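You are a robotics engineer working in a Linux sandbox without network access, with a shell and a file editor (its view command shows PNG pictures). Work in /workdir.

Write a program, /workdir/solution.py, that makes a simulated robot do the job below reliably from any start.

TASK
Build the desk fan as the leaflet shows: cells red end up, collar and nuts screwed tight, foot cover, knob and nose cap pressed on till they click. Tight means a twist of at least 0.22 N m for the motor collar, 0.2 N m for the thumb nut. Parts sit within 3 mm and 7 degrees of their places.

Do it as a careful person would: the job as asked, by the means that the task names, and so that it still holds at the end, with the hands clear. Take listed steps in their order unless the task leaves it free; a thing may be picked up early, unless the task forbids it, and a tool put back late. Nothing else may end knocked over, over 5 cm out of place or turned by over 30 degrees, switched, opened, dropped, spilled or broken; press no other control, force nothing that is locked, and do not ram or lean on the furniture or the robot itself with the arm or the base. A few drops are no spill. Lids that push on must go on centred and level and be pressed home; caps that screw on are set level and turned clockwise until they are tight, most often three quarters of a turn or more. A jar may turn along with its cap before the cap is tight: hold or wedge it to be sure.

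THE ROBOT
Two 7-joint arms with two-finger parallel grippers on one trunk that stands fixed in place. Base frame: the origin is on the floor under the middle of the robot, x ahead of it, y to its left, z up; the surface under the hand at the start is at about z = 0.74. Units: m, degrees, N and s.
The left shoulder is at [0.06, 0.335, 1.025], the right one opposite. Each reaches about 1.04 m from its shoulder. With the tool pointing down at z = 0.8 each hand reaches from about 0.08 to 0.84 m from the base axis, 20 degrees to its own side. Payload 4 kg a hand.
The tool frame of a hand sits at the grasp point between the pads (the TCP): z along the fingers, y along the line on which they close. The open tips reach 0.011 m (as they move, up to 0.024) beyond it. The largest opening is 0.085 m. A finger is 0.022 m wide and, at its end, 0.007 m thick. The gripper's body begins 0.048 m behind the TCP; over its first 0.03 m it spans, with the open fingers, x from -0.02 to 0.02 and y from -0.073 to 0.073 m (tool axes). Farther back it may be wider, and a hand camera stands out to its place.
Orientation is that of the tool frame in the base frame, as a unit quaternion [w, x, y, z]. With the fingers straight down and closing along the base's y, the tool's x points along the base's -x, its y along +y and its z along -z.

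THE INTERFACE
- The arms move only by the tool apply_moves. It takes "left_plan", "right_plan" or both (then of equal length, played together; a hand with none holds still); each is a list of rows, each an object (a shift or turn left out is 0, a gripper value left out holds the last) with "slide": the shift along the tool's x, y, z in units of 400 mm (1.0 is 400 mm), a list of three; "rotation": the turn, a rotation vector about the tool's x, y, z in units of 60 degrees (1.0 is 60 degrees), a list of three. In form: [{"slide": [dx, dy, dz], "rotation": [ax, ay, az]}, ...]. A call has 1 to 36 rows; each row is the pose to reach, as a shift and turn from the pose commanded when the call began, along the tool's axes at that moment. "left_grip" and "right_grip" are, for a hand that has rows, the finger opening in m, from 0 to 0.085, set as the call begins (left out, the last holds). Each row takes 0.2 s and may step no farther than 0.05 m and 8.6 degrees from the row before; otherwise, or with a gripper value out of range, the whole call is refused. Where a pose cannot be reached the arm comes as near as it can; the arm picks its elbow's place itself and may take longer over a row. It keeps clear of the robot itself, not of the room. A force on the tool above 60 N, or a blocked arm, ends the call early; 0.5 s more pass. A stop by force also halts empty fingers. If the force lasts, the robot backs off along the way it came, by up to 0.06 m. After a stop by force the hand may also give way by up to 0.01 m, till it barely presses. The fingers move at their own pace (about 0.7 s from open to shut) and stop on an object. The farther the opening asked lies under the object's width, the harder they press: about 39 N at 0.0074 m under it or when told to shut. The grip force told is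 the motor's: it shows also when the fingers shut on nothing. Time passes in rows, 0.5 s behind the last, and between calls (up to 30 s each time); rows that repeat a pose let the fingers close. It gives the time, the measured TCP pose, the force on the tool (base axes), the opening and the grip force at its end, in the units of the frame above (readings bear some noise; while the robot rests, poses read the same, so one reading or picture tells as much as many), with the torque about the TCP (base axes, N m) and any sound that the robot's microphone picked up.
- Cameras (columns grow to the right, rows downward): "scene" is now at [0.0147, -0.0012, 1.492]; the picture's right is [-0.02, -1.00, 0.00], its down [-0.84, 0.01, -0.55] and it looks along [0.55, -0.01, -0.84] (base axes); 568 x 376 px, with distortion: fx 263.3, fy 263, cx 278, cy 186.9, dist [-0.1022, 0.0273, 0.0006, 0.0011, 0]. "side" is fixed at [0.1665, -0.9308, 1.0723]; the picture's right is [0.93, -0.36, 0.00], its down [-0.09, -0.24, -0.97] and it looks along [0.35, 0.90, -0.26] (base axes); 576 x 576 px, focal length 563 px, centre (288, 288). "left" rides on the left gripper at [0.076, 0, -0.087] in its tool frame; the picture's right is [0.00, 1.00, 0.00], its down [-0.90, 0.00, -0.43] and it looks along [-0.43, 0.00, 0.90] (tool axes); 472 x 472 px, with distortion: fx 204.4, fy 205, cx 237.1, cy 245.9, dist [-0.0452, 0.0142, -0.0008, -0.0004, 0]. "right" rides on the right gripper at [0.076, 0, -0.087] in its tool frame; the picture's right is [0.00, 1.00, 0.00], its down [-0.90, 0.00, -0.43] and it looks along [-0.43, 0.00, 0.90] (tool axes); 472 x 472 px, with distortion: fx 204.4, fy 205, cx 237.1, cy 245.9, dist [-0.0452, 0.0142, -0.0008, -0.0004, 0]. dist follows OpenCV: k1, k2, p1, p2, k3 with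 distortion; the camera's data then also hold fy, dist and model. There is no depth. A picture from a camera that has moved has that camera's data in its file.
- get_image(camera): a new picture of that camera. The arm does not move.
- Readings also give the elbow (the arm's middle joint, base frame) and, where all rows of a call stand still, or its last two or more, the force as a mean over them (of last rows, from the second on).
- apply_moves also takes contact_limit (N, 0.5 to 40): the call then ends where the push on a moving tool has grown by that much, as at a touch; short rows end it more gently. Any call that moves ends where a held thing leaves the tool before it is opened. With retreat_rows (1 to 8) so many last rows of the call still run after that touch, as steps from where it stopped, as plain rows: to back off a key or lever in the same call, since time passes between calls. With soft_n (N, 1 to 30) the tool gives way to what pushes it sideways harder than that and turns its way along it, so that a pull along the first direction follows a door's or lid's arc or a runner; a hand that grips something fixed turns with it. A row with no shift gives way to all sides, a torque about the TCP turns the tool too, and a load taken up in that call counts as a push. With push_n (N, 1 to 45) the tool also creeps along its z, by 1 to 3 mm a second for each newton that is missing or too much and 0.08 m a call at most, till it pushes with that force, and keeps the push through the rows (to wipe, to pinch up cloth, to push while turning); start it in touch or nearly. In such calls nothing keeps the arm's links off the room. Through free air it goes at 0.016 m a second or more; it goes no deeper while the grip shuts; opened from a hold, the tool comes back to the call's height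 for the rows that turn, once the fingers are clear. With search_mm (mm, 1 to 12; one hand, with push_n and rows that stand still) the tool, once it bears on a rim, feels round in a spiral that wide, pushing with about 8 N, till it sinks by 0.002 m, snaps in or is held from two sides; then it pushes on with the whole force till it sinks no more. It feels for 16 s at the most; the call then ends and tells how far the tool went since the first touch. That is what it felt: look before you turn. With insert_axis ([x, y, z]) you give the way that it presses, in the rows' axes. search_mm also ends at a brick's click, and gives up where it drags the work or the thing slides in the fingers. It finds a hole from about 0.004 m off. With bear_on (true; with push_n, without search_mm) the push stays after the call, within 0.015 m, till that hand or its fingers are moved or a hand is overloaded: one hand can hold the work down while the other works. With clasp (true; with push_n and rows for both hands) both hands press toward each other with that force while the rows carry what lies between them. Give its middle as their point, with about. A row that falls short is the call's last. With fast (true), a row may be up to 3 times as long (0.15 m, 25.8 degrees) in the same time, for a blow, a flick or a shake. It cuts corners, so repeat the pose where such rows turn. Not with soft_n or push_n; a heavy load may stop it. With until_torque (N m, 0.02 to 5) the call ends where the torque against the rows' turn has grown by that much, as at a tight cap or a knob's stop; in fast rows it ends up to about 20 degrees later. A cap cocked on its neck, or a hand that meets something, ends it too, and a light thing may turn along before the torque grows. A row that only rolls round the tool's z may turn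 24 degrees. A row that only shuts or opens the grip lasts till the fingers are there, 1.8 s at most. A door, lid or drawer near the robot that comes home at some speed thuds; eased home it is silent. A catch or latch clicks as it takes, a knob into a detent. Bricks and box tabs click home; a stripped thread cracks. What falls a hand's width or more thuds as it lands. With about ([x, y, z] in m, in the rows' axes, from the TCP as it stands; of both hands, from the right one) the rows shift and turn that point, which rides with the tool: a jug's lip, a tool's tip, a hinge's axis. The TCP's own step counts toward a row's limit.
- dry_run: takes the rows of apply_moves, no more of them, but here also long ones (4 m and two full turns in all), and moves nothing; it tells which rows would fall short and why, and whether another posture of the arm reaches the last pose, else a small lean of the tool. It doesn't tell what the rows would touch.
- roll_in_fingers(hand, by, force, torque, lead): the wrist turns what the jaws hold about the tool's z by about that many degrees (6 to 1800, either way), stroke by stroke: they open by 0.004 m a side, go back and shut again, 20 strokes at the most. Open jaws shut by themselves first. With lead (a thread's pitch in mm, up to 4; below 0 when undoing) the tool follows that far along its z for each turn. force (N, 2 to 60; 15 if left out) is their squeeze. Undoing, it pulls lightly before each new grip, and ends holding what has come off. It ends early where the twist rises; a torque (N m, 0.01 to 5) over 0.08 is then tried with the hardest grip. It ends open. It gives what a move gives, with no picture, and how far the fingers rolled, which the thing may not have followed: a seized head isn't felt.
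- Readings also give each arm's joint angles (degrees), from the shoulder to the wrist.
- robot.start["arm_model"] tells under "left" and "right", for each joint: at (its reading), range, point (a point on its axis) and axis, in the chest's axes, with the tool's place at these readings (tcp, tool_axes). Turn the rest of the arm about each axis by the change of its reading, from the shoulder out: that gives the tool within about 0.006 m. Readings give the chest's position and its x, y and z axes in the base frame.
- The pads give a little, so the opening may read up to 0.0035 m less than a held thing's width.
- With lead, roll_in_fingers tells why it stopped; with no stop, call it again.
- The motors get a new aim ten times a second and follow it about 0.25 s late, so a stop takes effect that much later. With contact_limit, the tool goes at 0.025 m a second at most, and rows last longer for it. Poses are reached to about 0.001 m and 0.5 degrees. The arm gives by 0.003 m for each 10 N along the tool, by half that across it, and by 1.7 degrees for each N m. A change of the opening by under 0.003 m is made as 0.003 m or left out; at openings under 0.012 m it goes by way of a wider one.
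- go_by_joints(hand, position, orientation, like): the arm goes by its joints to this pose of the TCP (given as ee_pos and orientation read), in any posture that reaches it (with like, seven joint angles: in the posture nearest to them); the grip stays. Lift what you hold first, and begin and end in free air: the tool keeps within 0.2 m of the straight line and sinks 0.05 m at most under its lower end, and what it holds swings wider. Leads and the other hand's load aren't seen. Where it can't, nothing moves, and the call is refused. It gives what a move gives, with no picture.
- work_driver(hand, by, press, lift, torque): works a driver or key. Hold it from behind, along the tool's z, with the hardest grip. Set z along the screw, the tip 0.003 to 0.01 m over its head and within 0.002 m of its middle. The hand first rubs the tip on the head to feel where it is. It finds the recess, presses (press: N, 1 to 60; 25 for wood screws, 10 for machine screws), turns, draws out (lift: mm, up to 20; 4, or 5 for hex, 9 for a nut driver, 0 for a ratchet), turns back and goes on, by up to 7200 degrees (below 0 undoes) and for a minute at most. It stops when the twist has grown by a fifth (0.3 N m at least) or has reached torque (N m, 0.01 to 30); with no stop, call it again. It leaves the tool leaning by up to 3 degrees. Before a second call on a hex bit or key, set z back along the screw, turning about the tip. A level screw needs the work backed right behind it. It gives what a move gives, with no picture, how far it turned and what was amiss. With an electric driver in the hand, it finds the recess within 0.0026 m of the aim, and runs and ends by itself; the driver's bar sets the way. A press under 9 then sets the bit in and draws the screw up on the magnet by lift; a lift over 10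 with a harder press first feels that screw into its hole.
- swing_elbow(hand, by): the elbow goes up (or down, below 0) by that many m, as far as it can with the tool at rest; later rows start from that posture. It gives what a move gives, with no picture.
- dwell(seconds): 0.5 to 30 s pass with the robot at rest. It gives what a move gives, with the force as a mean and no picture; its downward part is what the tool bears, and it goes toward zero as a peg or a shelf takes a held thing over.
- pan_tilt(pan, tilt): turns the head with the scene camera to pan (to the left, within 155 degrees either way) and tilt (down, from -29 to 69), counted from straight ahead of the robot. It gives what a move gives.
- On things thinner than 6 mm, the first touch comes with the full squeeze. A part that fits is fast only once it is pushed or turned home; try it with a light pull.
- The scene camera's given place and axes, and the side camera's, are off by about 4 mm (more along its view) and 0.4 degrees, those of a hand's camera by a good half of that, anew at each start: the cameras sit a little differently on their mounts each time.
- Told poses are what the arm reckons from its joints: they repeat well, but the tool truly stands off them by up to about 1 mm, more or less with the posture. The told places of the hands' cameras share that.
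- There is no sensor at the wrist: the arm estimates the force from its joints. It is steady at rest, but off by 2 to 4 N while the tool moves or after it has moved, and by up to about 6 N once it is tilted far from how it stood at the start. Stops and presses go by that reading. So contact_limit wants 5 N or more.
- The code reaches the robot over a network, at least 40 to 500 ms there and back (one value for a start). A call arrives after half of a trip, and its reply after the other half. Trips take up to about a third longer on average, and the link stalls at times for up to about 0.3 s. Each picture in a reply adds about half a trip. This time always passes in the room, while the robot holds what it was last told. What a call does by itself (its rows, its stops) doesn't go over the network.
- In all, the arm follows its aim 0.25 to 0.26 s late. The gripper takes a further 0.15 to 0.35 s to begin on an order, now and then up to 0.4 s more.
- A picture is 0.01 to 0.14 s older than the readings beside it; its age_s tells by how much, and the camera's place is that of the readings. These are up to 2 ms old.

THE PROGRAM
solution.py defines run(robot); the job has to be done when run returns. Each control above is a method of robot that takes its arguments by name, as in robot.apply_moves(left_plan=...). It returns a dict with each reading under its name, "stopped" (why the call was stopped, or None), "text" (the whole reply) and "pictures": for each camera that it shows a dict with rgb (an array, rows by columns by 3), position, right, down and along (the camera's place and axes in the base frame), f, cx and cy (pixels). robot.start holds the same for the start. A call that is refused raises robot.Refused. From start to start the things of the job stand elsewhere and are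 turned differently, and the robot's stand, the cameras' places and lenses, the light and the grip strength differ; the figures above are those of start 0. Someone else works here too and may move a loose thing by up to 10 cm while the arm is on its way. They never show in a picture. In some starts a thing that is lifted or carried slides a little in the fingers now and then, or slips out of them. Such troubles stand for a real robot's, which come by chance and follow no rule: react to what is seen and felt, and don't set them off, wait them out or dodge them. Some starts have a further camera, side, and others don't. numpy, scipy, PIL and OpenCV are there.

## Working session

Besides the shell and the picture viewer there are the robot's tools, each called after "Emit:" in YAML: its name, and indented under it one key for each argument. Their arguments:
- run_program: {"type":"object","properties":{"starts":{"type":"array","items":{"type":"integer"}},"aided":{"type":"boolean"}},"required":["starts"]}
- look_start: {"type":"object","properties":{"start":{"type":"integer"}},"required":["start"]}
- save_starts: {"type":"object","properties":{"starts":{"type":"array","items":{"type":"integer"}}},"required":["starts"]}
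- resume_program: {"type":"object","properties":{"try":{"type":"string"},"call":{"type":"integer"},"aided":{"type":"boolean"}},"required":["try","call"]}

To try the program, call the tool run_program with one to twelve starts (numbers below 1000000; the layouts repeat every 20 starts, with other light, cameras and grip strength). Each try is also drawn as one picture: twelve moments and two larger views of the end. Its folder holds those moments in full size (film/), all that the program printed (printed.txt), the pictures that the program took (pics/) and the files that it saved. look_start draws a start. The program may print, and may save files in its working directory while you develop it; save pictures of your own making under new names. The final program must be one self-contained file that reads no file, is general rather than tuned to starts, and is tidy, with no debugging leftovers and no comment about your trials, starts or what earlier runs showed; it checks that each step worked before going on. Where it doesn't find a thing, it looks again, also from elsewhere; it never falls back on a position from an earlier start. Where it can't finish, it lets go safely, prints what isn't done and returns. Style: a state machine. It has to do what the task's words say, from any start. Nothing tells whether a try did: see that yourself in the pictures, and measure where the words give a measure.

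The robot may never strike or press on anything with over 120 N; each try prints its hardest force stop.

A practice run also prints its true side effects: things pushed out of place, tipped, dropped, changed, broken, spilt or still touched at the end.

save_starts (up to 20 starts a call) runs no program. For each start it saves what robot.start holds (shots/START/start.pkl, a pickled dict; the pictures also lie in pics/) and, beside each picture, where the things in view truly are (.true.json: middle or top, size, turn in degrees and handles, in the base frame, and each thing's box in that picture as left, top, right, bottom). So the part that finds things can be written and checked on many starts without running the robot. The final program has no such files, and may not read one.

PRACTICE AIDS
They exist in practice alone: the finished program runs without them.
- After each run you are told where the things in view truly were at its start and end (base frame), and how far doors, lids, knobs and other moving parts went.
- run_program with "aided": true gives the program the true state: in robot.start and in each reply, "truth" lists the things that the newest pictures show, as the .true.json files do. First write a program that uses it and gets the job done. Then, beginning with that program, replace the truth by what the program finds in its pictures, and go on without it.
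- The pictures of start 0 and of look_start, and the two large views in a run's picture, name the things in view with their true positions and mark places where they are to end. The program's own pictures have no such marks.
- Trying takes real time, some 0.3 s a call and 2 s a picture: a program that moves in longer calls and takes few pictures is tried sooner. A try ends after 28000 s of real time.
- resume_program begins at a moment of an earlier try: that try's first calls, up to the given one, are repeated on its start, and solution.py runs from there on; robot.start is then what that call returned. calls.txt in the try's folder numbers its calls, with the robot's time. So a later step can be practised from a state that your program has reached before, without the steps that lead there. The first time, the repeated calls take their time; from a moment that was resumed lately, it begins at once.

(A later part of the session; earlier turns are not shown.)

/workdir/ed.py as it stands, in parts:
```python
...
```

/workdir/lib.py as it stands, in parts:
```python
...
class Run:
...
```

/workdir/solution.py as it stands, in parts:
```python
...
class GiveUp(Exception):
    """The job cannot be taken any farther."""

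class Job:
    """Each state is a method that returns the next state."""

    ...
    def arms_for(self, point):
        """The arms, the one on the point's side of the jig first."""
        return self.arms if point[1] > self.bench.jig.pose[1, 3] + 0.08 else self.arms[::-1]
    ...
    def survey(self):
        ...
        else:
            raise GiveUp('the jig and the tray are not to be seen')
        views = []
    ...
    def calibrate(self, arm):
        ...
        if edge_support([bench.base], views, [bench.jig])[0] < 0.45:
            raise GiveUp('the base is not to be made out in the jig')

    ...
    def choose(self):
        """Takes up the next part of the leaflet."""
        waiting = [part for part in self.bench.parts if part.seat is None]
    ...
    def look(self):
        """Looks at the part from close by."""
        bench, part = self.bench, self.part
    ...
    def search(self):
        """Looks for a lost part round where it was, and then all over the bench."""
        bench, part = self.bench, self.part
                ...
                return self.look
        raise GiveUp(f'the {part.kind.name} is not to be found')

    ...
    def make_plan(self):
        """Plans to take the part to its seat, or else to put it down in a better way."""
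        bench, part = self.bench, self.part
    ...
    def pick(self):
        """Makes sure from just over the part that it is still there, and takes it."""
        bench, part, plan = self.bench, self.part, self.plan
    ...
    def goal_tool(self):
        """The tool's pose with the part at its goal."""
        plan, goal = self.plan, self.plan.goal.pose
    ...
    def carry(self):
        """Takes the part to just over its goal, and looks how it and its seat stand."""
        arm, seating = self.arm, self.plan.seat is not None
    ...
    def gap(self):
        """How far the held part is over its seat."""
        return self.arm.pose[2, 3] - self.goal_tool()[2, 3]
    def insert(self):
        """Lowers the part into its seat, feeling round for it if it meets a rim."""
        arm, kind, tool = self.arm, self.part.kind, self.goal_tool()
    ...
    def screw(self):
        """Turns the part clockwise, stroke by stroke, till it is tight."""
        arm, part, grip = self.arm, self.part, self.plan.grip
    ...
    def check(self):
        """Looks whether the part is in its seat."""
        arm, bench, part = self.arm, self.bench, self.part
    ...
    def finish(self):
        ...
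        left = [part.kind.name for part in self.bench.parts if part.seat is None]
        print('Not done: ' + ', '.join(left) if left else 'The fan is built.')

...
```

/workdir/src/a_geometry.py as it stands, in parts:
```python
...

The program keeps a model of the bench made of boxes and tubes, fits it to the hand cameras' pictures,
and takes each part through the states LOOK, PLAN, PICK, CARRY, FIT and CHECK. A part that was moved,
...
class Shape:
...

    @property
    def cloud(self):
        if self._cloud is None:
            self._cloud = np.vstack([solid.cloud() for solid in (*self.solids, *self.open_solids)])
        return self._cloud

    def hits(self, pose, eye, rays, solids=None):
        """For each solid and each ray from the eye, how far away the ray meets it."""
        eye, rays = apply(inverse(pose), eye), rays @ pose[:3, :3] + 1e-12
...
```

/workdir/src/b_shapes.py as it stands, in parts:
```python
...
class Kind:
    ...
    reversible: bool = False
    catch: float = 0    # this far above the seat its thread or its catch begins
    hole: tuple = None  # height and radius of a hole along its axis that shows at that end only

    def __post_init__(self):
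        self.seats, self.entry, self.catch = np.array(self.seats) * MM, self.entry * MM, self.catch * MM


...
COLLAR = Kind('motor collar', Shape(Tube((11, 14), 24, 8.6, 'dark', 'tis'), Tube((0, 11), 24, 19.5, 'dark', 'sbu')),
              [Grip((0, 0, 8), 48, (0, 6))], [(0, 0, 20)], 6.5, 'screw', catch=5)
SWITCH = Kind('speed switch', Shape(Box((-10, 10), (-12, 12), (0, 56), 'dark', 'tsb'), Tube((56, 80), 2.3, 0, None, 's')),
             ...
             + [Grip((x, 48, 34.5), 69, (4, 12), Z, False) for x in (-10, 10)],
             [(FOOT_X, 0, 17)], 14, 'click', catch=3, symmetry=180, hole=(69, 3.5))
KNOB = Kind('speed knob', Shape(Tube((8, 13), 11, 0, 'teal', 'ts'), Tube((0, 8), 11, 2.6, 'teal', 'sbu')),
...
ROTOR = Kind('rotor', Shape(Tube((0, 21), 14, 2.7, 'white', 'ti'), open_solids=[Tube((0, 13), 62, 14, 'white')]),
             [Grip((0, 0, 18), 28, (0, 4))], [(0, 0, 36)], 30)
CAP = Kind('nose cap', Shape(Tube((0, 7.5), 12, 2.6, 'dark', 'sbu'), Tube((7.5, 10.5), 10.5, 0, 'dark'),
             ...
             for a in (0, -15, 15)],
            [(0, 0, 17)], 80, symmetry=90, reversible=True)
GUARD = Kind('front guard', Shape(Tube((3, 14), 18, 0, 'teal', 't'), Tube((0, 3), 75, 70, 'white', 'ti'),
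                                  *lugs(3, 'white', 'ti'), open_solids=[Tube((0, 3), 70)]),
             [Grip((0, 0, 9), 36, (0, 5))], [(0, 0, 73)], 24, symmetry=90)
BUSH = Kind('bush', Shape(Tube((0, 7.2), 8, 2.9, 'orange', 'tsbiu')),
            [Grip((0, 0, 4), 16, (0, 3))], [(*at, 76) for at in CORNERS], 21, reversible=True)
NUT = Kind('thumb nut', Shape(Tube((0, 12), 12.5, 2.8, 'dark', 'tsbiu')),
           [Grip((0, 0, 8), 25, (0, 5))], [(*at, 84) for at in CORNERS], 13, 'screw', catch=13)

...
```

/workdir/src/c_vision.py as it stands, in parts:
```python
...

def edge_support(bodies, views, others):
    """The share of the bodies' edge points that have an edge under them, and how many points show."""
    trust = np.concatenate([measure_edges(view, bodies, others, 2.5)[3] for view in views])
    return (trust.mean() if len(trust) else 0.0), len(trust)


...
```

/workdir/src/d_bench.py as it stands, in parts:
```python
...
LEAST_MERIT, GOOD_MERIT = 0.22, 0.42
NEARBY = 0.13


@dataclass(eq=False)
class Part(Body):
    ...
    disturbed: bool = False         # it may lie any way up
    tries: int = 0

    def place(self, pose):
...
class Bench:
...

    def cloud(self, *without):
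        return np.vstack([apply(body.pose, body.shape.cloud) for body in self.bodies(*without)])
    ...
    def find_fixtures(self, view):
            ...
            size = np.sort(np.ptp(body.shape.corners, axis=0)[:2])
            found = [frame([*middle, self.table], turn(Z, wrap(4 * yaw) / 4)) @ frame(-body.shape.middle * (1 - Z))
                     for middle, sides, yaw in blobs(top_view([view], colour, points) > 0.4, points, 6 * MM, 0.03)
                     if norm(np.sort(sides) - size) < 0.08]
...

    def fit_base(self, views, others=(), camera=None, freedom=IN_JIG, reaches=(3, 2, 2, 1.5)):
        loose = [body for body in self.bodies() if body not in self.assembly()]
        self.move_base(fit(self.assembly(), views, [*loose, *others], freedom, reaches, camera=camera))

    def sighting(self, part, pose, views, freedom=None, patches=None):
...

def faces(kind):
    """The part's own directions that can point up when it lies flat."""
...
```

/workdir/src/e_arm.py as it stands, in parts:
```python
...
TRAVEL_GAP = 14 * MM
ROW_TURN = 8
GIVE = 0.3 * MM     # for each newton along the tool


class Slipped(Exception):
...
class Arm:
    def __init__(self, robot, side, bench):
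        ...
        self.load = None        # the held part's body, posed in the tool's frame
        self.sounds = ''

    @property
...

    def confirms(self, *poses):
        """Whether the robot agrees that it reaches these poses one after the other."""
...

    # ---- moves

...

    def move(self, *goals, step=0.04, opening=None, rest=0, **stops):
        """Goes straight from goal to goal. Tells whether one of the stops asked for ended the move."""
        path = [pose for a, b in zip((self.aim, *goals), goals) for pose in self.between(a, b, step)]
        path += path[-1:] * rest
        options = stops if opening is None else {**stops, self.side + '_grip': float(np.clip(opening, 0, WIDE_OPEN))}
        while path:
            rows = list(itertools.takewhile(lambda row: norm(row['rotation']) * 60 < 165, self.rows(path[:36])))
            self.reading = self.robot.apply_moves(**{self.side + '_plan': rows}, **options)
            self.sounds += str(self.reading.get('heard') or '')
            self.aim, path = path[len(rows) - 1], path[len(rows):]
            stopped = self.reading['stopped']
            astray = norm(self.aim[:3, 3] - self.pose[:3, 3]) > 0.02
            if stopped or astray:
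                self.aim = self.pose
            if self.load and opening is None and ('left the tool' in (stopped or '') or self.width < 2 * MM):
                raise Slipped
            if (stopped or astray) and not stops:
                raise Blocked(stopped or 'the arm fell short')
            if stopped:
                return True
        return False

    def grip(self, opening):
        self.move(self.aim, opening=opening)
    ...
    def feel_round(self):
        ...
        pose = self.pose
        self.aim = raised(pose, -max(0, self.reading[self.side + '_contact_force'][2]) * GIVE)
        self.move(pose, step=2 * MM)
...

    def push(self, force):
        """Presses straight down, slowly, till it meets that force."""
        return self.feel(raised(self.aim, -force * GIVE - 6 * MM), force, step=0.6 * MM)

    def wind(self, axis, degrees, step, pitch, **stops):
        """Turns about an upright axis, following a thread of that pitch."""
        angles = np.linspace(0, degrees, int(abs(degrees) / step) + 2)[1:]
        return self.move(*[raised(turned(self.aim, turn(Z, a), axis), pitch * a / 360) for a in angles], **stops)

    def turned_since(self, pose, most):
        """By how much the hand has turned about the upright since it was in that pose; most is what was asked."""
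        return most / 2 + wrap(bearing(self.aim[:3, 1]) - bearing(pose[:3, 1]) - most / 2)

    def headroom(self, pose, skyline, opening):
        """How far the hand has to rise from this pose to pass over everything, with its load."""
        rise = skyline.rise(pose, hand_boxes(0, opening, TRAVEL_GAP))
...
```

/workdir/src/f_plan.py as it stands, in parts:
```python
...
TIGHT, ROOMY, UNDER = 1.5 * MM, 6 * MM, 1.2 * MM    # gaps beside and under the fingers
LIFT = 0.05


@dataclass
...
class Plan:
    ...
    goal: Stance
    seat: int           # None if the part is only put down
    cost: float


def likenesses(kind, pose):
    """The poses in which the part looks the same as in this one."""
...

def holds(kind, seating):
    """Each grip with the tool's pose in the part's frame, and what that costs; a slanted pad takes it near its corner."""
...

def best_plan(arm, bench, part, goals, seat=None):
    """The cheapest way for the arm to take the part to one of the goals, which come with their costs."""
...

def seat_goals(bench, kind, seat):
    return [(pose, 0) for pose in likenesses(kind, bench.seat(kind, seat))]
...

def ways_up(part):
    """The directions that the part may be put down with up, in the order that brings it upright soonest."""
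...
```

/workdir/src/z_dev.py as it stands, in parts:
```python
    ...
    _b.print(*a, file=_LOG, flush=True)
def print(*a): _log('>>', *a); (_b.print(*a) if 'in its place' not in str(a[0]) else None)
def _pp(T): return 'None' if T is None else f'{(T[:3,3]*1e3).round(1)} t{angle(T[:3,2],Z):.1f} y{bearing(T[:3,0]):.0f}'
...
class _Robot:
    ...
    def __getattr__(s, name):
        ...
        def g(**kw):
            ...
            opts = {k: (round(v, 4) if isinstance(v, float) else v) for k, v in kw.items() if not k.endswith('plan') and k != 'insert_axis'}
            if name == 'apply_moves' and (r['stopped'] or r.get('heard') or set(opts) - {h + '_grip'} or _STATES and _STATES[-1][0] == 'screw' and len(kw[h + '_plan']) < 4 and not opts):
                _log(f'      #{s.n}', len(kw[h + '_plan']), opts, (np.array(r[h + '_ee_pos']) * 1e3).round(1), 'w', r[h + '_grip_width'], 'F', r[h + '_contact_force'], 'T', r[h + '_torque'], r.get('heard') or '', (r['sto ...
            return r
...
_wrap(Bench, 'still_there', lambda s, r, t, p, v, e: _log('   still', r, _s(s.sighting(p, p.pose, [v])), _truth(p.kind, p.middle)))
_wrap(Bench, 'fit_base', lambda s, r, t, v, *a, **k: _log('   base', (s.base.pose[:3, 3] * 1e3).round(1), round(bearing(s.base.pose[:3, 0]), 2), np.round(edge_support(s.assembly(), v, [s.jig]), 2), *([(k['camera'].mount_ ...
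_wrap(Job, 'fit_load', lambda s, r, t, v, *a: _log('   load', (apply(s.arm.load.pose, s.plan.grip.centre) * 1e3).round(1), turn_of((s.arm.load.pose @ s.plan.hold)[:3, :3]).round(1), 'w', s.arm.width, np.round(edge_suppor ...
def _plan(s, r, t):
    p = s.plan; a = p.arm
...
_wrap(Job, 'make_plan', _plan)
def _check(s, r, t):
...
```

```bash
cd /workdir
cat > p1.py <<'E'
from ed import *
# shapes
sub('b',"""    catch: float = 0    # this far above the seat its thread or its catch begins
""","""    catch: float = 0    # this far above the seat its thread or its catch begins
    pitch: float = 0
""")
sub('b',"""        self.seats, self.entry, self.catch = np.array(self.seats) * MM, self.entry * MM, self.catch * MM
""","""        self.seats = np.array(self.seats) * MM
        self.entry, self.catch, self.pitch = self.entry * MM, self.catch * MM, self.pitch * MM
""")
sub('b',"'screw', catch=5)","'screw', catch=5, pitch=1)")
sub('b',"[(*at, 84) for at in CORNERS], 13, 'screw', catch=13)","[(*at, 85) for at in CORNERS], 12, 'screw', catch=5.5, pitch=0.8)")
sub('b',"[(*at, 76) for at in CORNERS], 21,","[(*at, 77) for at in CORNERS], 20,")
sub('b',"[(0, 0, 73)], 24,","[(0, 0, 73.7)], 23.5,")
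sub('b',"[(0, 0, 17)], 80,","[(0, 0, 17.5)], 79.5,")
sub('b',"[(0, 0, 36)], 30)","[(0, 0, 36.5)], 29.5)")
sub('b',"[(FOOT_X, 0, 17)], 14,","[(FOOT_X, 0, 18)], 13,")
# bench
sub('d',"""    tries: int = 0
""","""    fast: bool = False              # it has clicked, or has been felt to be tight
    tries: int = 0
""")
sub('d',"""    def cloud(self, *without):""","""    def free_seats(self, kind):
        taken = [part.seat for part in self.parts if part.kind is kind]
        return [number for number in range(len(kind.seats)) if number not in taken]

    def seat_under(self, part):
        \"\"\"The seat that the part stands in, down to its thread or its catch at least, and how far it is from home.\"\"\"
        for number in self.free_seats(part.kind):
            seat = nearest_likeness(part.kind, self.seat(part.kind, number), part.pose)
            offset = part.middle - apply(seat, part.shape.middle)
            if norm(offset[:2]) < PLACED and abs(offset[2]) < part.kind.catch + PLACED \\
                    and norm(turn_of(seat[:3, :3].T @ part.pose[:3, :3])[:3 if part.kind.symmetry else 2]) < PLACED_TURN:
                return number, offset[2]
        return None, None

    def cloud(self, *without):""")
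sub('d',"NEARBY = 0.13\n","NEARBY = 0.13\nPLACED, PLACED_TURN = 3 * MM, 7\n")
sub('d',"""    def fit_base(self, views, others=(), camera=None, freedom=IN_JIG, reaches=(3, 2, 2, 1.5)):
        loose = [body for body in self.bodies() if body not in self.assembly()]
        self.move_base(fit(self.assembly(), views, [*loose, *others], freedom, reaches, camera=camera))
""","""    def fit_base(self, views, held):
        \"\"\"Follows the base as it shifts in the jig, if enough of it shows.\"\"\"
        others = [held, *[body for body in self.bodies() if body not in self.assembly()]]
        moved = fit(self.assembly(), views, others, IN_JIG, (3, 2, 2, 1.5))
        if edge_support([Body(body.shape, moved @ body.pose) for body in self.assembly()], views, others)[0] > 0.3:
            self.move_base(moved)

    def fit_mount(self, camera, views):
        \"\"\"Fits the empty base and the camera's mount together; tells whether they agree.

        The base's rims have two edges each, which a fit can mistake for one another, so it has several goes.
        \"\"\"
        goes = []
        for x, y in itertools.product((0, -3 * MM, 3 * MM), repeat=2):
            camera.mount_error = frame((x, y, 0))
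            pose = fit([self.base], views, [self.jig], (3, 3, 0.7, FIXED, FIXED, 1), (6, 5, 4, 3, 3, 2, 2, 1.5, 1.5),
                       camera=camera) @ self.base.pose
            goes.append((edge_support([Body(BASE, pose)], views, [self.jig])[0], pose, camera.mount_error))
            if goes[-1][0] > 0.68:
                break
        support, self.base.pose, camera.mount_error = max(goes, key=lambda go: go[0])
        self.jig.pose = self.base.pose.copy()
        return support > 0.45

    def fit_jig(self, views):
        middle = self.jig.middle[:2]
        points = level_grid(middle - 0.2, middle + 0.2, self.table + 5 * MM, 2 * MM)
        for centre, _, yaw in blobs(top_view(views, 'red', points) > 0.5, points, 6 * MM, 0.03)[:1]:
            self.jig.pose = self.square_pose(self.jig, centre, yaw)
            self.base.pose = self.jig.pose.copy()

    def square_pose(self, body, middle, yaw):
        \"\"\"The pose of a plate on the table that is about square with the robot, from its blob.\"\"\"
        return frame([*middle, self.table], turn(Z, wrap(4 * yaw) / 4)) @ frame(-body.shape.middle * (1 - Z))
""")
sub('d',"""            found = [frame([*middle, self.table], turn(Z, wrap(4 * yaw) / 4)) @ frame(-body.shape.middle * (1 - Z))
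""","""            found = [self.square_pose(body, middle, yaw)
""")
s=open('src/f_plan.py').read(); i=s.index('def likenesses'); j=s.index('def holds'); L=s[i:j]; open('src/f_plan.py','w').write(s[:i]+s[j:])
sub('d',"def faces(kind):",L+'''def nearest_likeness(kind, pose, other):
    return min(likenesses(kind, pose), key=lambda likeness: norm((likeness - other)[:3, :3].ravel()))


def faces(kind):''')
# vision
sub('c',"""def edge_support(bodies, views, others):
    \"\"\"The share of the bodies' edge points that have an edge under them, and how many points show.\"\"\"
    trust = np.concatenate([measure_edges(view, bodies, others, 2.5)[3] for view in views])
    return (trust.mean() if len(trust) else 0.0), len(trust)
""","""def edge_support(bodies, views, others, reach=2.5):
    \"\"\"The share of the bodies' edge points that have an edge under them, and how many points show.\"\"\"
    trust = np.concatenate([measure_edges(view, bodies, others, reach)[3] for view in views])
    return (trust.mean() if len(trust) else 0.0), len(trust)


def fit_slide(body, tool, pinch, view):
    \"\"\"The best pose for a body that may have slid along the pads and swung about the point that they pinch.\"\"\"
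    lever = norm(apply(body.pose, body.shape.corners) - pinch).max()
    swings = spaced(-45, 45, min(9, np.degrees(3 * MM / lever)))
    guesses = [Body(body.shape, turned(shifted(body.pose, slide * MM * tool[:3, 2]), turn(tool[:3, 1], degrees), pinch))
               for slide in (0, 3, 6, 10) for degrees in swings]
    guesses.sort(key=lambda guess: -edge_support([guess], [view], [], 8)[0])
    fitted = [Body(body.shape, fit([guess], [view], [], (2, 0.5, 3, 0.5, 6, 0.5), (7, 5, 4, 3, 2, 1.5), tool[:3, :3]) @ guess.pose)
              for guess in guesses[:8]]
    return max(fitted, key=lambda guess: edge_support([guess], [view], [])[0])
""")
# arm
cut('e',"    def confirms(","    # ---- moves","")
sub('e',"ROW_TURN = 8\n","ROW_TURN = 8.4\n")
sub('e',"        self.sounds = ''\n","        self.clicks = 0         # how many have been heard\n")
sub('e',"""    @property
    def torque(self):
        return np.array(self.reading[self.side + '_torque'])
""","""    @property
    def force(self):
        return np.array(self.reading[self.side + '_contact_force'])

    @property
    def torque(self):
        return np.array(self.reading[self.side + '_torque'])
""")
cut('e',"    def move(self","    def grip(",'''    def move(self, *goals, step=0.04, opening=None, rest=0, **stops):
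        """Goes straight from goal to goal. Tells whether one of the stops asked for ended the move."""
        path = [pose for a, b in zip((self.aim, *goals), goals) for pose in self.between(a, b, step)]
        path += path[-1:] * rest
        options = stops if opening is None else {**stops, self.side + '_grip': float(np.clip(opening, 0, WIDE_OPEN))}
        for first in range(0, len(path), MOST_ROWS):
            poses = path[first:first + MOST_ROWS]
            self.reading = self.robot.apply_moves(**{self.side + '_plan': self.rows(poses)}, **options)
            self.clicks += any(sound in str(self.reading.get('heard')) for sound in ('click', 'snap'))
            stopped = self.reading['stopped']
            astray = not stops and norm(poses[-1][:3, 3] - self.pose[:3, 3]) > 0.02
            self.aim = self.pose if stopped or astray else poses[-1]
            if self.load and opening is None and ('left the tool' in (stopped or '') or self.width < 2 * MM):
                raise Slipped
            if (stopped or astray) and not stops:
                raise Blocked(stopped or 'the arm fell short')
            if stopped:
                return True
        return False

''')
sub('e',"ROW_TURN = 8.4\n","ROW_TURN, MOST_ROWS = 8.4, 36\n")
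sub('e',"-max(0, self.reading[self.side + '_contact_force'][2]) * GIVE","-max(0, self.force[2]) * GIVE")
cut('e',"    def push(","    def turned_since(",'''    def push(self, force):
        """Presses down step by step till something clicks or that force is reached, and eases off again."""
        clicks, most = self.clicks, self.force[2] + force
        for _ in range(int(force * 2 * GIVE / PUSH_STEP) + 4):
            self.feel(raised(self.aim, -PUSH_STEP), 25)
            if self.clicks > clicks or self.force[2] > most:
                break
        self.move(raised(self.aim, self.pose[2, 3] - self.aim[2, 3]), step=5 * MM, contact_limit=40)

    def wind(self, axis, degrees, pitch=0, wait=0, **options):
        """Turns about an upright axis, following a thread of that pitch, after so many rows at rest."""
        angles = [0] * wait + list(spaced(0, abs(degrees), ROW_TURN - 0.1)[1:] * np.sign(degrees))
        return self.move(*[raised(turned(self.aim, turn(Z, a), axis), pitch * a / 360) for a in angles], **options)

''')
sub('e',"GIVE = 0.3 * MM     # for each newton along the tool\n","GIVE = 0.3 * MM     # for each newton along the tool\nPUSH_STEP = 1.5 * MM\n")
# plan
sub('f',"""    seat: int           # None if the part is only put down
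    cost: float
""","""    seat: int           # None if the part is only put down
    cost: float
    in_place: bool = False  # the part is in its seat already, but not yet fast
""")
cut('f',"def best_plan(","def seat_goals",'''def goal_stance(arm, kind, grip, hold, goals, skyline, seating, most_cost=np.inf):
    """The best stance at one of the goals; a part that only slides into its seat may be let go a little over it."""
    rise = kind.entry + 0.025 if seating else LIFT
    most_fall = np.clip(kind.entry - 6 * MM, 0, 12 * MM) * (seating and kind.joint == 'slide')
    goal = best_stance(arm, kind, grip, hold, goals, skyline, rise, most_fall, most_cost)
    if goal and seating and kind.joint == 'screw':
        span = np.ptp(stroke_range(arm, goal.pose @ hold, goal.pose[:3, 3], grip, goal.opening, skyline, 4))
        if span < LEAST_STROKE:
            return None
        goal.cost += 200 / span - 0.7
    return goal


def best_plan(arm, bench, part, goals, seat=None):
    """The cheapest way for the arm to take the part to one of the goals, which come with their costs."""
    kind, skyline, best = part.kind, bench.skyline(part), None
    starts = [(pose, 0) for pose in likenesses(kind, part.pose)]
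    for grip, hold, cost in holds(kind, seat is not None):
        left = (best.cost if best else np.inf) - cost
        start = best_stance(arm, kind, grip, hold, starts, skyline, LIFT, 0, left)
        goal = start and goal_stance(arm, kind, grip, hold, goals, skyline, seat is not None, left - start.cost)
        if goal and start.cost + goal.cost < left:
            best = Plan(arm, grip, hold, start, goal, seat, cost + start.cost + goal.cost)
    return best


''')
sub('f',"LIFT = 0.05\n","LIFT = 0.05\nLEAST_STROKE = 40\n")
cut('f',"def ways_up(part)",None,'''def ways_up(kind, pose):
    """The directions that the part may be put down with up, in the order that brings it upright soonest."""
    up = pose[2, :3]
    if kind.reversible or kind.symmetry == 90:
        return [Z]
    if kind.symmetry == 180:
        return [Z, Y, -Y] if up[2] < 0.7 and abs(up[1]) < 0.7 else [Z]
    return [Z, X, -X, Y, -Y] if up[2] < -0.3 else [Z]
''')
E
python p1.py && cat > src/g_machine.py <<'E'


# ---------------------------------------------------------------- the state machine

MOST_TRIES = 14
HOVER = 14 * MM
TOUCH, GRIPPED_PRESS, FINGERTIP_PRESS = 6, 22, 46   # N
TIGHT_TWIST = 0.25                                  # N m
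TEST_TURN = 15


class GiveUp(Exception):
    """The job cannot be taken any farther."""


class Job:
    """Each state is a method that returns the next state."""

    def __init__(self, robot):
        self.robot, self.bench = robot, Bench()
        self.arms = [Arm(robot, side, self.bench) for side in SHOULDERS]
        self.arm, self.part, self.plan = self.arms[0], None, None
        self.views = []         # of the part, since it was last moved
        self.load_support = 0   # how clearly the held part's edges showed when it was taken

    def work(self):
        state = self.survey
        while state:
            try:
                state = state()
            except Slipped:
                state = self.dropped
            except (Blocked, self.robot.Refused) as reason:
                print('Blocked:', reason)
                self.count_try()
                state = self.back_off

    def count_try(self):
        if self.part is None:
            raise GiveUp('the arms cannot look round the bench')
        self.part.tries += 1
        if self.part.tries > MOST_TRIES:
            raise GiveUp(f'the {self.part.kind.name} does not go into its place')

    def use(self, arm):
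        if arm is not self.arm:
            self.arm.park()
        self.arm = arm
        return arm

    def arms_for(self, point):
        """The arms, the one on the point's side of the jig first."""
        return self.arms if point[1] > self.bench.jig.pose[1, 3] + 0.08 else self.arms[::-1]

    # ---- finding things

    def survey(self):
        bench = self.bench
        for arm in self.arms:
            arm.unfold()
        for pan, tilt in ((-8, 48), (-20, 55), (5, 42)):
            self.robot.pan_tilt(pan=pan, tilt=tilt)
            picture = self.robot.get_image(camera='scene')['pictures']['scene']
            if bench.find_fixtures(View(Camera(picture), picture)):
                break
        else:
            raise GiveUp('the jig and the tray are not to be seen')
        views = []
        for arm, side in zip(self.arms, (1, -1)):
            self.calibrate(self.use(arm))
            views.append([arm.look(bench.base.pose[:3, 3] + (x, side * y, 0), 0.25) for x in (0.07, -0.13) for y in (0.22, 0.38)])
        left, right = views
        outline = Body(TRAY_OUTLINE, bench.tray.pose)
        bench.tray.pose = fit([outline], right, [bench.base], (8, 8, FIXED, FIXED, FIXED, 3), (8, 6, 4, 3)) @ outline.pose
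        middle, tray = bench.base.pose[:2, 3], bench.tray.pose[:2, 3]
        for kind in (DRUM, GUARD, ROTOR, COVER):
            bench.take_stock(kind, left, middle + (-0.3, 0.08), middle + (0.36, 0.56))
        for kind in (CELL, SWITCH, MOTOR, COLLAR, KNOB, BUSH, NUT, CAP):
            bench.take_stock(kind, right, tray - 0.18, tray + 0.18)
        bench.outline = cv2.convexHull(bench.cloud(*bench.fixtures)[:, :2].astype(np.float32))[:, 0]
        return self.choose

    def calibrate(self, arm):
        """Learns how the arm's camera sits, from views of the base from all round."""
        bench = self.bench
        for distance in (0.19, 0.23, 0.16):
            middle = bench.base.pose[:3, 3] + (-0.025, 0, 0.02)
            views = [arm.look(middle, distance, *stand) for stand in ((0, 0, 0), (35, 0, 0), (25, 70, 80), (25, -70, -80))]
            views[0].learn_table(bench.base.pose[:3, 3])
            if arm is self.arms[0]:
                bench.fit_jig(views)
            if bench.fit_mount(arm.camera, views):
                return
        raise GiveUp('the base is not to be made out in the jig')

    def choose(self):
        """Takes up the next part of the leaflet."""
        waiting = [part for part in self.bench.parts if part.seat is None]
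        if not waiting:
            return None
        self.part = min((part for part in waiting if part.kind is waiting[0].kind), key=lambda part: part.pose is None)
        return self.look

    def look(self):
        """Looks at the part from close by."""
        bench, part = self.bench, self.part
        self.count_try()
        if part.last_seen is None:
            return self.search
        target = part.last_seen
        arm = self.use(self.arms_for(target)[0])
        stands = [(35, 0), (0, 0)]
        if part.disturbed:
            stands = [(35, 110), (35, -110)] + stands
        elif part.pose is not None and abs(part.pose[2, 2]) < 0.5:
            stands[0] = 45, wrap(2 * (bearing(part.pose[:3, 2]) - bearing(target - arm.shoulder))) / 2
        self.views = [arm.look(target, 0.13 + 0.6 * part.shape.radius, *stand) for stand in stands]
        if not bench.locate(part, self.views):
            return self.search
        if norm(part.middle - target) > 0.03:
            return self.look
        part.disturbed = False
        bench.check_neighbours(part, self.views)
        return self.make_plan

    def search(self):
        """Looks for a lost part round where it was, and then all over the bench."""
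        bench, part = self.bench, self.part
        part.disturbed, middle = True, bench.base.pose[:3, 3]
        spots = [middle + (x, y, 0) for x in (-0.17, -0.02, 0.12) for y in np.arange(-0.48, 0.5, 0.16)]
        likeliest = part.last_seen
        if likeliest is None:
            likeliest = bench.tray.middle if part.shape.radius < 0.05 else middle + 0.3 * Y
        for spot in sorted(spots, key=lambda spot: norm(spot - likeliest)):
            arm = self.use(self.arms_for(spot)[0])
            views = [arm.look(spot, 0.22, slope) for slope in (0, 25)]
            found = bench.search(part, views, spot[:2] - NEARBY, spot[:2] + NEARBY)
            if found:
                part.place(found[0].pose)
                return self.look
        raise GiveUp(f'the {part.kind.name} is not to be found')

    # ---- moving a part

    def destinations(self, arm, body, seat):
        """Where the arm may take the part, the best first: the seat or None, and the poses with their costs."""
        bench, part = self.bench, self.part
        if seat is not None:
            yield seat, seat_goals(bench, part.kind, seat)
        for up in ways_up(part.kind, body.pose):
            near = body.middle if up @ body.pose[2, :3] < 0.99 else bench.base.pose[:3, 3] - 0.1 * X
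            yield None, rest_goals(arm, bench, part, up, near)

    def make_plan(self):
        """Plans to take the part to its seat, or else to put it down in a better way."""
        bench, part, arms = self.bench, self.part, self.arms_for(self.part.middle)
        seat, height = bench.seat_under(part)
        if seat is not None and height < PLACED and (part.fast or part.kind.joint == 'slide'):
            return self.done(seat)
        in_place, part.fast = seat is not None, False
        seat = seat if in_place else bench.free_seats(part.kind)[0]
        for choices in zip(*[self.destinations(arm, part, seat) for arm in arms]):
            for arm, (number, goals) in zip(arms, choices):
                self.plan = best_plan(arm, bench, part, goals, number)
                if self.plan and (number is not None or not in_place):
                    self.plan.in_place = in_place
                    return self.pick
        print(f'The {part.kind.name} seems to lie where the fingers cannot take it.')
        part.disturbed, part.tries = True, part.tries + 3
        return self.look

    def pick(self):
        """Makes sure from just over the part that it is still there, and takes it."""
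        bench, part, plan = self.bench, self.part, self.plan
        arm, part.pose = self.use(plan.arm), plan.start.pose
        tool = part.pose @ plan.hold
        over = Skyline(apply(part.pose, part.shape.cloud)).rise(tool, hand_boxes(0, plan.start.opening, 0))
        arm.travel(arm.within_reach(raised(tool, over + 6 * MM), tool[:3, 3]), plan.start.opening)
        if not bench.still_there(part, arm.view(), self.views):
            return self.look
        part.disturbed = True
        if arm.feel(part.pose @ plan.hold, 8, step=5 * MM):
            return self.back_off
        arm.grip(0)
        if not -4 * MM < arm.width - plan.grip.width < 2.5 * MM:
            arm.grip(plan.start.opening)
            return self.back_off
        pose = inverse(arm.pose) @ part.pose
        arm.load, part.pose = Body(part.shape, shifted(pose, -apply(pose, plan.grip.centre) * Y)), None
        part.disturbed, self.load_support = False, self.fit_load(arm.view())
        if plan.in_place:
            return self.fasten()
        arm.move(raised(arm.aim, 0.02), step=0.01)
        return self.carry

    def fit_load(self, view):
        """Fits the held part's place between the fingers a little better; tells how clearly its edges show there."""
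        arm, axes = self.arm, turn(Z, bearing(self.arm.pose[:3, 1]) - 90)
        moved = fit([arm.held], [view], [], (1, 0.6, 0.1, 0.3, 0.3, 1), axes=axes)
        arm.load.pose = inverse(arm.pose) @ moved @ arm.held.pose
        return edge_support([arm.held], [view], [])[0]

    def load_has_slid(self, view):
        arm, before = self.arm, self.arm.held
        support = self.fit_load(view)
        if support > 0.75 * self.load_support and norm(arm.held.middle - before.middle) < 1.5 * MM:
            return False
        slid = fit_slide(before, arm.pose, apply(before.pose, self.plan.grip.centre), view)
        self.load_support = edge_support([slid], [view], [])[0]
        if self.load_support < max(0.2, 1.15 * support):
            self.load_support = support
            return False
        arm.load.pose = inverse(arm.pose) @ slid.pose
        return True

    def goal_tool(self):
        """The tool's pose with the part at its goal."""
        plan, goal = self.plan, self.plan.goal.pose
        if plan.seat is not None:
            goal = nearest_likeness(self.part.kind, self.bench.seat(self.part.kind, plan.seat), goal)
        return goal @ inverse(self.arm.load.pose)

    def carry(self):
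        """Takes the part to just over its goal, and looks how it and its seat stand."""
        arm, seating = self.arm, self.plan.seat is not None
        arm.travel(raised(self.goal_tool(), self.part.kind.entry * seating + HOVER))
        view = arm.view()
        if self.load_has_slid(view):
            print(f'The {self.part.kind.name} has slid in the fingers.')
            self.count_try()
            return self.new_goal
        if not seating:
            return self.put_down
        self.bench.fit_base([view], arm.held)
        return self.insert

    def new_goal(self):
        """Finds a goal for the part as it is held now."""
        arm, plan, skyline = self.arm, self.plan, self.bench.skyline()
        plan.hold = inverse(arm.load.pose)
        for seat, goals in self.destinations(arm, arm.held, plan.seat):
            goal = goal_stance(arm, self.part.kind, plan.grip, plan.hold, goals, skyline, seat is not None)
            if goal:
                plan.goal, plan.seat = goal, seat
                return self.carry
        self.lay_aside()
        return self.look

    def let_go(self, opening):
        arm, pose = self.arm, self.arm.held.pose
        arm.load = None
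        self.part.place(pose)
        arm.grip(opening)

    def put_down(self):
        self.arm.feel(raised(self.goal_tool(), -3 * MM), TOUCH)
        self.let_go(self.plan.goal.opening)
        self.part.place(self.plan.goal.pose)
        return self.look

    def lay_aside(self):
        """Lowers the held part on to the nearest free spot, whichever way up it is, and lets go."""
        arm, held = self.arm, self.arm.held
        spots = self.bench.free_spots(self.part, held.shape.radius + 0.01, held.middle)
        pose = shifted(arm.pose, (spots[0][0] - held.middle) * (1 - Z)) if spots else arm.pose
        pose = raised(pose, arm.headroom(pose, self.bench.skyline(), arm.width))
        arm.travel(arm.within_reach(pose, pose[:3, 3]))
        arm.feel(raised(arm.aim, -0.1), TOUCH)
        self.part.disturbed = True
        self.let_go(arm.width + PLAYS[0])

    def dropped(self):
        arm, part = self.arm, self.part
        print(f'The {part.kind.name} has slipped out of the fingers.')
        part.last_seen = np.append(arm.held.middle[:2], self.bench.table + 0.02)
        part.pose, part.disturbed, arm.load = None, True, None
        return self.back_off

    def back_off(self):
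        """Draws the hand back up. With the part still in it, it is tried again, or now and then taken anew."""
        arm = self.arm
        arm.aim = arm.pose
        arm.move(arm.within_reach(raised(arm.pose, 0.03), arm.pose[:3, 3]), step=0.01)
        if not arm.load:
            return self.look
        if self.part.tries % 3:
            return self.carry
        self.plan.seat = None
        return self.new_goal

    # ---- fitting a part

    def gap(self):
        """How far the held part is over its seat."""
        return self.arm.pose[2, 3] - self.goal_tool()[2, 3]

    def insert(self):
        """Lowers the part into its seat, feeling round for it if it meets a rim."""
        arm, kind, tool, fall = self.arm, self.part.kind, self.goal_tool(), self.plan.goal.fall
        arm.approach(raised(tool, kind.entry + 4 * MM))
        arm.clicks, depth = 0, tool[2, 3] + (fall or -2 * MM)
        for rounds_left in (2, 1, 0):
            if not arm.feel(raised(tool, depth - tool[2, 3]), TOUCH) or self.gap() < max(fall, kind.catch) + 2.5 * MM:
                return self.fasten()
            if rounds_left:
                tool = arm.feel_round()
        self.count_try()
        return self.back_off

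    def fasten(self):
        return {'slide': self.release, 'click': self.press, 'screw': self.screw}[self.part.kind.joint]

    def press(self):
        """Presses the part home in the fingers."""
        arm = self.arm
        if not arm.clicks:
            arm.push(GRIPPED_PRESS)
        self.part.fast, arm.clicks = arm.clicks > 0, 0
        self.let_go(self.plan.goal.opening)
        return self.check if self.part.fast else self.press_with_tips

    def press_with_tips(self):
        """Presses harder than the pads hold: with the fingertips on the part's top, either side of its middle."""
        arm, part = self.arm, self.part
        seat = self.bench.seat(part.kind, self.plan.seat)
        top, opening = apply(seat, np.ptp(part.shape.corners[:, 2]) * Z), 0.3 * self.plan.grip.width
        axes = swing(arm.pose[:3, 2], -Z) @ arm.pose[:3, :3]
        tool = arm.within_reach(frame(top + fingertip(opening) * Z, axes), top)
        arm.travel(raised(tool, part.kind.catch + HOVER))
        arm.move(arm.aim, opening=opening, rest=4)
        arm.feel(raised(tool, -3 * MM), TOUCH)
        arm.push(FINGERTIP_PRESS)
        part.fast, arm.clicks = arm.clicks > 0, 0
        return self.check

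    def screw(self):
        """Turns the part clockwise, stroke by stroke, till it is tight."""
        arm, part, grip = self.arm, self.part, self.plan.grip
        axis, opening = arm.held.pose[:3, 3], grip.width + PLAYS[-1]
        lowest = raised(arm.aim, -self.gap())
        clockwise, back = stroke_range(arm, lowest, axis, grip, opening, self.bench.skyline(), 4)
        end, at, total = clockwise + TEST_TURN, 0, 0
        while not part.fast and total < 360 * (part.kind.catch + 4 * MM) / part.kind.pitch:
            if at < end + TEST_TURN:
                load, arm.load = arm.load, None
                arm.wind(axis, back - at, wait=4, opening=opening)
                arm.grip(0)
                arm.load, at = load, back
            before = arm.aim
            stopped = arm.wind(axis, end - at, part.kind.pitch * (self.gap() > 0), until_torque=0.5)
            done = arm.turned_since(before, end - at)
            if stopped or arm.torque[2] > TIGHT_TWIST / 2:
                part.fast, done = self.twist(axis) > TIGHT_TWIST, done - TEST_TURN
            at, total = at + done, total - done
        return self.release

    def twist(self, axis):
        """The mean twist against a few short turns more."""
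        twists = []
        for _ in range(5):
            self.arm.wind(axis, -TEST_TURN / 5, rest=1)
            twists.append(self.arm.torque[2])
        return np.mean(twists)

    def release(self):
        self.let_go(self.plan.goal.opening)
        return self.check

    def check(self):
        """Looks whether the part is in its seat."""
        arm, bench, part = self.arm, self.bench, self.part
        part.place(nearest_likeness(part.kind, bench.seat(part.kind, self.plan.seat), part.pose))
        self.views = [arm.look(part.middle, 0.12 + 0.6 * part.shape.radius, *stand) for stand in ((10, 0), (40, 30))]
        sighting = bench.sighting(part, part.pose, self.views, LEANING)
        part.disturbed = sighting.merit < 0.12 or norm(apply(sighting.pose, part.shape.middle) - part.middle) > PLACED
        if part.disturbed or not (part.fast or part.kind.joint == 'slide'):
            return self.look
        return self.done(self.plan.seat)

    def done(self, seat):
        part = self.part
        part.seat, part.pose = seat, nearest_likeness(part.kind, self.bench.seat(part.kind, seat), part.pose)
        print(f'The {part.kind.name} is in its place.')
        return self.choose

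    # ---- the end

    def finish(self):
        """Puts down what is held, takes the hands clear and says what is left to do."""
        for step in [self.lay_aside] * bool(self.arm.load) + [arm.park for arm in self.arms]:
            try:
                step()
            except (Slipped, Blocked, self.robot.Refused):
                self.arm.load = None
        left = [part.kind.name for part in self.bench.parts if part.seat is None]
        print('Not done: ' + ', '.join(left) if left else 'The fan is built.')


def run(robot):
    job = Job(robot)
    try:
        job.work()
    except GiveUp as reason:
        print('Giving up:', reason)
    job.finish()
E
cat > p2.py <<'E'
from ed import *
cut('z',"_wrap(Bench, 'fit_base'","def _plan(",'''_wrap(Bench, 'fit_base', lambda s, r, t, v, *a, **k: _log('   base', (s.base.pose[:3, 3] * 1e3).round(1), round(bearing(s.base.pose[:3, 0]), 2), np.round(edge_support(s.assembly(), v, [s.jig, *a]), 2)))
_wrap(Bench, 'fit_mount', lambda s, r, t, c, v: _log(f'   mount {t:.1f}s', (s.base.pose[:3, 3] * 1e3).round(1), round(bearing(s.base.pose[:3, 0]), 2), np.round(edge_support([s.base], v, [s.jig]), 2), (c.mount_error[:3, 3] * 1e3).round(1), turn_of(c.mount_error[:3, :3]), c.table_tone))
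def _load(s, r, t, v, *a): _log('   load', (apply(s.arm.load.pose, s.plan.grip.centre) * 1e3).round(1), turn_of((s.arm.load.pose @ s.plan.hold)[:3, :3]).round(1), 'w', s.arm.width, np.round(edge_support([s.arm.held], [v], []), 2), _truth(s.part.kind, s.arm.held.middle))
_wrap(Job, 'fit_load', _load)
_wrap(Job, 'load_has_slid', lambda s, r, t, v: (r or t > 0.5) and (_log(f'   slid? {r} {t:.1f}s'), _load(s, r, t, v)))
_wrap(Job, 'twist', lambda s, r, t, a: _log(f'   twist {r:.2f} gap {s.gap()*1e3:.1f}'))
_wrap(Arm, 'push', lambda s, r, t, f: _log(f'   push {f}: clicks {s.clicks}', _PUSH[:], _PUSH.clear() or ''))
_PUSH = []
''')
sub('z',"    p = s.plan; a = p.arm\n","    p = s.plan\n    if r.__name__ in ('look', 'choose'): return _log(f'   plan {t:.1f}s none')\n    a = p.arm\n")
sub('z',"        return f(self)\n    setattr","        return f(self)\n    g.__name__ = name; setattr")
sub('z',"_wrap(Job, 'make_plan', _plan)","_wrap(Job, 'make_plan', _plan); _wrap(Job, 'new_goal', _plan)")
sub('z',"insert press screw","insert press press_with_tips new_goal screw")
sub('z',"""            if name == 'apply_moves' and (r['stopped'] or r.get('heard') or set(opts) - {h + '_grip'} or _STATES and _STATES[-1][0] == 'screw' and len(kw[h + '_plan']) < 4 and not opts):""",
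"""            if name == 'apply_moves' and opts.get('contact_limit') in (25, 40) and not r['stopped']: _PUSH.append(f"{r[h + '_ee_pos'][2]*1e3:.1f}/{r[h + '_contact_force'][2]:.0f}{r.get('heard') or ''}")
            elif name == 'apply_moves' and (r['stopped'] or r.get('heard') or set(opts) - {h + '_grip', 'until_torque'}):""")
sub('z',"if 'search' in x or 'felt' in x])","if 'search_mm' in opts and ':' not in x[:22]])")
sub('z',"'in its place' not in","'in its place' not in")
sub('z',"        return f(self)\n","        if name in ('look', 'dropped') and self.bench.outline is not None: _pickle.dump((_VIEWS, _STATES, _benchstate(self.bench)), open('states.pkl', 'wb'))\n        return f(self)\n")
E
python p2.py && sh mk.sh && cat > t5.py <<'E'
exec(open('lib.py').read())
r=Run('014_start1'); b=r.bench(); V=r.views(20,40)[-4:]; t=time.time()
print(b.fit_mount(V[0].camera,V),pp(b.base.pose),V[0].camera.mount_error[:3,3]*1e3,turn_of(V[0].camera.mount_error[:3,:3]),edge_support([b.base],V,[b.jig]),time.time()-t)
r=Run('014_start0'); rng=np.random.default_rng(0)
for name,n,st in r.S:
    if name in('insert','put_down'):
        b=r.bench(n); v=r.view(n); h=b.held; tool=st['tool']; g=b.part.kind.grips[0].centre if n!=187 else np.array([.01,.048,.0345]); pin=tool[:3,3]+tool[:3,2]*(apply(st['load'],g)[2] if b.part.kind not in (COVER,DRUM) else .012)
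        out=[]
        for sl,sw in ((0,0),(3,0),(5,0),(2,12),(0,-25)) if n!=187 else [(0,0)]:
            g0=Body(h.shape,shifted(turned(h.pose,turn(tool[:3,1],-sw),pin),-sl*MM*tool[:3,2])); t=time.time()
            null=Body(h.shape,fit([g0],[v],[],(1,.6,.1,.3,.3,1),axes=turn(Z,bearing(tool[:3,1])-90))@g0.pose)
            f=fit_slide(g0,tool,pin,v); d=(f.middle-h.middle)@tool[:3,:3]*1e3
            out.append(f'{edge_support([null],[v],[])[0]:.2f}/{norm(null.middle-g0.middle)*1e3:.1f}>{edge_support([f],[v],[])[0]:.2f} x{d[0]:.1f} z{d[2]:.1f} a{angle(f.pose[:3,2],h.pose[:3,2]):.0f}')
        print(b.part.kind.name[-6:],' | '.join(out),f'{time.time()-t:.1f}s')
E
python t5.py
```

```text
1889 solution.py
True [610.8 -89.3 739.5] t0 y-0 [0.   3.   3.14] [ 0.15 -0.01  0.15] (np.float64(0.747660062451246), 3546) 2.6007866859436035
motor 0.50/0.0>0.59 x-3.5 z2.7 a3 | 0.50/0.2>0.60 x-3.4 z2.5 a2 | 0.43/0.2>0.62 x-3.7 z3.0 a1 | 0.44/0.4>0.62 x-3.8 z3.1 a2 | 0.41/0.0>0.60 x-4.2 z8.7 a26 0.3s
collar 0.43/0.0>0.51 x0.2 z3.1 a21 | 0.33/0.9>0.50 x0.4 z2.6 a21 | 0.26/1.4>0.51 x0.2 z3.0 a21 | 0.31/1.2>0.51 x0.2 z3.0 a22 | 0.19/0.2>0.46 x0.4 z-1.2 a2 0.3s
switch 0.47/0.0>0.55 x4.3 z-2.1 a6 | 0.46/0.9>0.55 x4.3 z-2.1 a6 | 0.44/1.3>0.55 x4.3 z-2.2 a6 | 0.48/2.3>0.55 x4.3 z-2.2 a6 | 0.36/0.8>0.55 x4.1 z-2.0 a6 0.4s
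cell 0.43/0.2>0.43 x-0.5 z0.5 a2 | 0.43/0.2>0.41 x4.3 z-7.1 a6 | 0.42/0.3>0.47 x0.0 z-5.3 a3 | 0.22/0.4>0.44 x-0.1 z2.2 a3 | 0.22/1.0>0.44 x-0.7 z2.1 a2 0.3s
cell 0.50/0.2>0.53 x-1.0 z1.4 a0 | 0.36/0.9>0.54 x-1.7 z2.8 a1 | 0.32/0.1>0.51 x-1.9 z4.2 a2 | 0.30/0.0>0.51 x-1.5 z5.0 a1 | 0.31/0.5>0.52 x-1.0 z1.3 a0 0.3s
 cover 0.06/0.3>0.62 x-24.0 z15.0 a3 0.9s
 cover 0.83/0.2>0.87 x0.1 z0.4 a0 | 0.32/0.7>0.87 x0.1 z0.4 a0 | 0.32/0.7>0.87 x0.1 z0.4 a0 | 0.13/0.5>0.87 x0.1 z0.4 a0 | 0.16/0.3>0.87 x0.1 z0.4 a0 0.8s
d knob 0.38/0.0>0.51 x3.1 z-5.3 a45 | 0.22/0.3>0.51 x3.1 z-5.3 a45 | 0.27/0.8>0.55 x4.5 z-6.9 a42 | 0.36/1.4>0.61 x-0.5 z4.0 a29 | 0.28/0.8>0.47 x-1.3 z1.4 a9 0.1s
rotor 0.57/0.0>0.69 x-0.8 z1.1 a3 | 0.39/1.1>0.69 x-0.7 z1.0 a3 | 0.34/1.8>0.69 x-0.7 z0.9 a3 | 0.35/0.3>0.69 x-0.3 z0.4 a3 | 0.20/0.2>0.69 x-0.7 z0.9 a3 0.3s
se cap 0.69/0.0>0.73 x-0.1 z0.6 a9 | 0.57/1.5>0.89 x4.2 z-1.1 a45 | 0.39/0.4>0.87 x5.4 z-2.4 a45 | 0.68/1.2>0.90 x-0.5 z3.4 a39 | 0.39/1.0>0.73 x-1.6 z2.8 a3 0.1s
drum 0.68/0.1>0.68 x-0.1 z0.1 a0 | 0.50/0.5>0.68 x-0.1 z0.1 a0 | 0.36/0.4>0.68 x-0.1 z0.1 a0 | 0.12/0.5>0.68 x-0.1 z0.1 a0 | 0.12/0.4>0.68 x-0.1 z0.1 a0 2.1s
 guard 0.70/0.1>0.70 x0.0 z0.2 a0 | 0.35/0.2>0.70 x0.0 z0.2 a0 | 0.26/0.2>0.70 x0.0 z0.2 a0 | 0.17/0.5>0.70 x0.0 z0.2 a0 | 0.20/0.1>0.70 x0.0 z0.2 a0 1.5s
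bush 0.38/0.2>0.48 x0.3 z-1.1 a40 | 0.36/1.0>0.48 x0.3 z-1.1 a40 | 0.26/1.1>0.45 x0.5 z-1.3 a43 | 0.37/1.0>0.49 x0.5 z-1.3 a41 | 0.30/0.3>0.56 x-5.2 z7.0 a10 0.1s
bush 0.48/0.1>0.58 x-0.0 z-0.3 a13 | 0.56/1.0>0.58 x-0.0 z-0.3 a13 | 0.40/1.1>0.57 x0.1 z-1.6 a1 | 0.44/0.4>0.57 x0.0 z-1.5 a0 | 0.44/0.3>0.61 x-4.0 z5.5 a9 0.1s
bush 0.39/0.2>0.43 x-0.4 z0.9 a26 | 0.38/1.0>0.46 x-0.8 z0.3 a39 | 0.34/0.8>0.48 x-0.1 z-0.6 a39 | 0.38/1.0>0.46 x-0.2 z-0.6 a40 | 0.44/0.1>0.55 x-3.9 z5.3 a11 0.2s
bush 0.41/0.4>0.51 x0.6 z-1.5 a40 | 0.42/1.0>0.52 x1.3 z-2.4 a40 | 0.29/0.9>0.52 x-1.1 z1.9 a19 | 0.39/1.1>0.53 x-0.9 z1.4 a56 | 0.35/0.1>0.59 x-3.5 z4.9 a12 0.1s
mb nut 0.36/0.1>0.49 x-3.1 z1.6 a42 | 0.27/0.7>0.49 x-3.1 z1.6 a42 | 0.25/0.5>0.49 x-2.9 z1.3 a41 | 0.28/0.6>0.48 x-2.8 z1.2 a42 | 0.24/1.1>0.46 x-2.2 z2.3 a3 0.2s
mb nut 0.46/0.1>0.52 x-0.4 z0.5 a3 | 0.26/0.6>0.49 x-3.9 z2.3 a46 | 0.27/0.3>0.50 x-3.7 z2.0 a45 | 0.40/0.1>0.48 x-2.3 z2.9 a27 | 0.29/0.3>0.53 x-1.3 z1.6 a2 0.2s
mb nut 0.37/0.5>0.44 x-0.8 z0.6 a28 | 0.21/0.3>0.44 x-0.8 z0.6 a28 | 0.27/0.3>0.49 x5.5 z-10.8 a29 | 0.35/0.3>0.50 x-2.0 z1.9 a30 | 0.18/0.8>0.53 x-4.7 z4.9 a2 0.2s
mb nut 0.39/0.0>0.55 x-2.5 z2.7 a29 | 0.23/0.2>0.55 x-2.5 z2.7 a29 | 0.31/0.1>0.55 x-2.6 z2.8 a29 | 0.36/0.9>0.54 x-2.3 z2.5 a27 | 0.21/0.9>0.53 x-2.2 z2.4 a27 0.2s
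```

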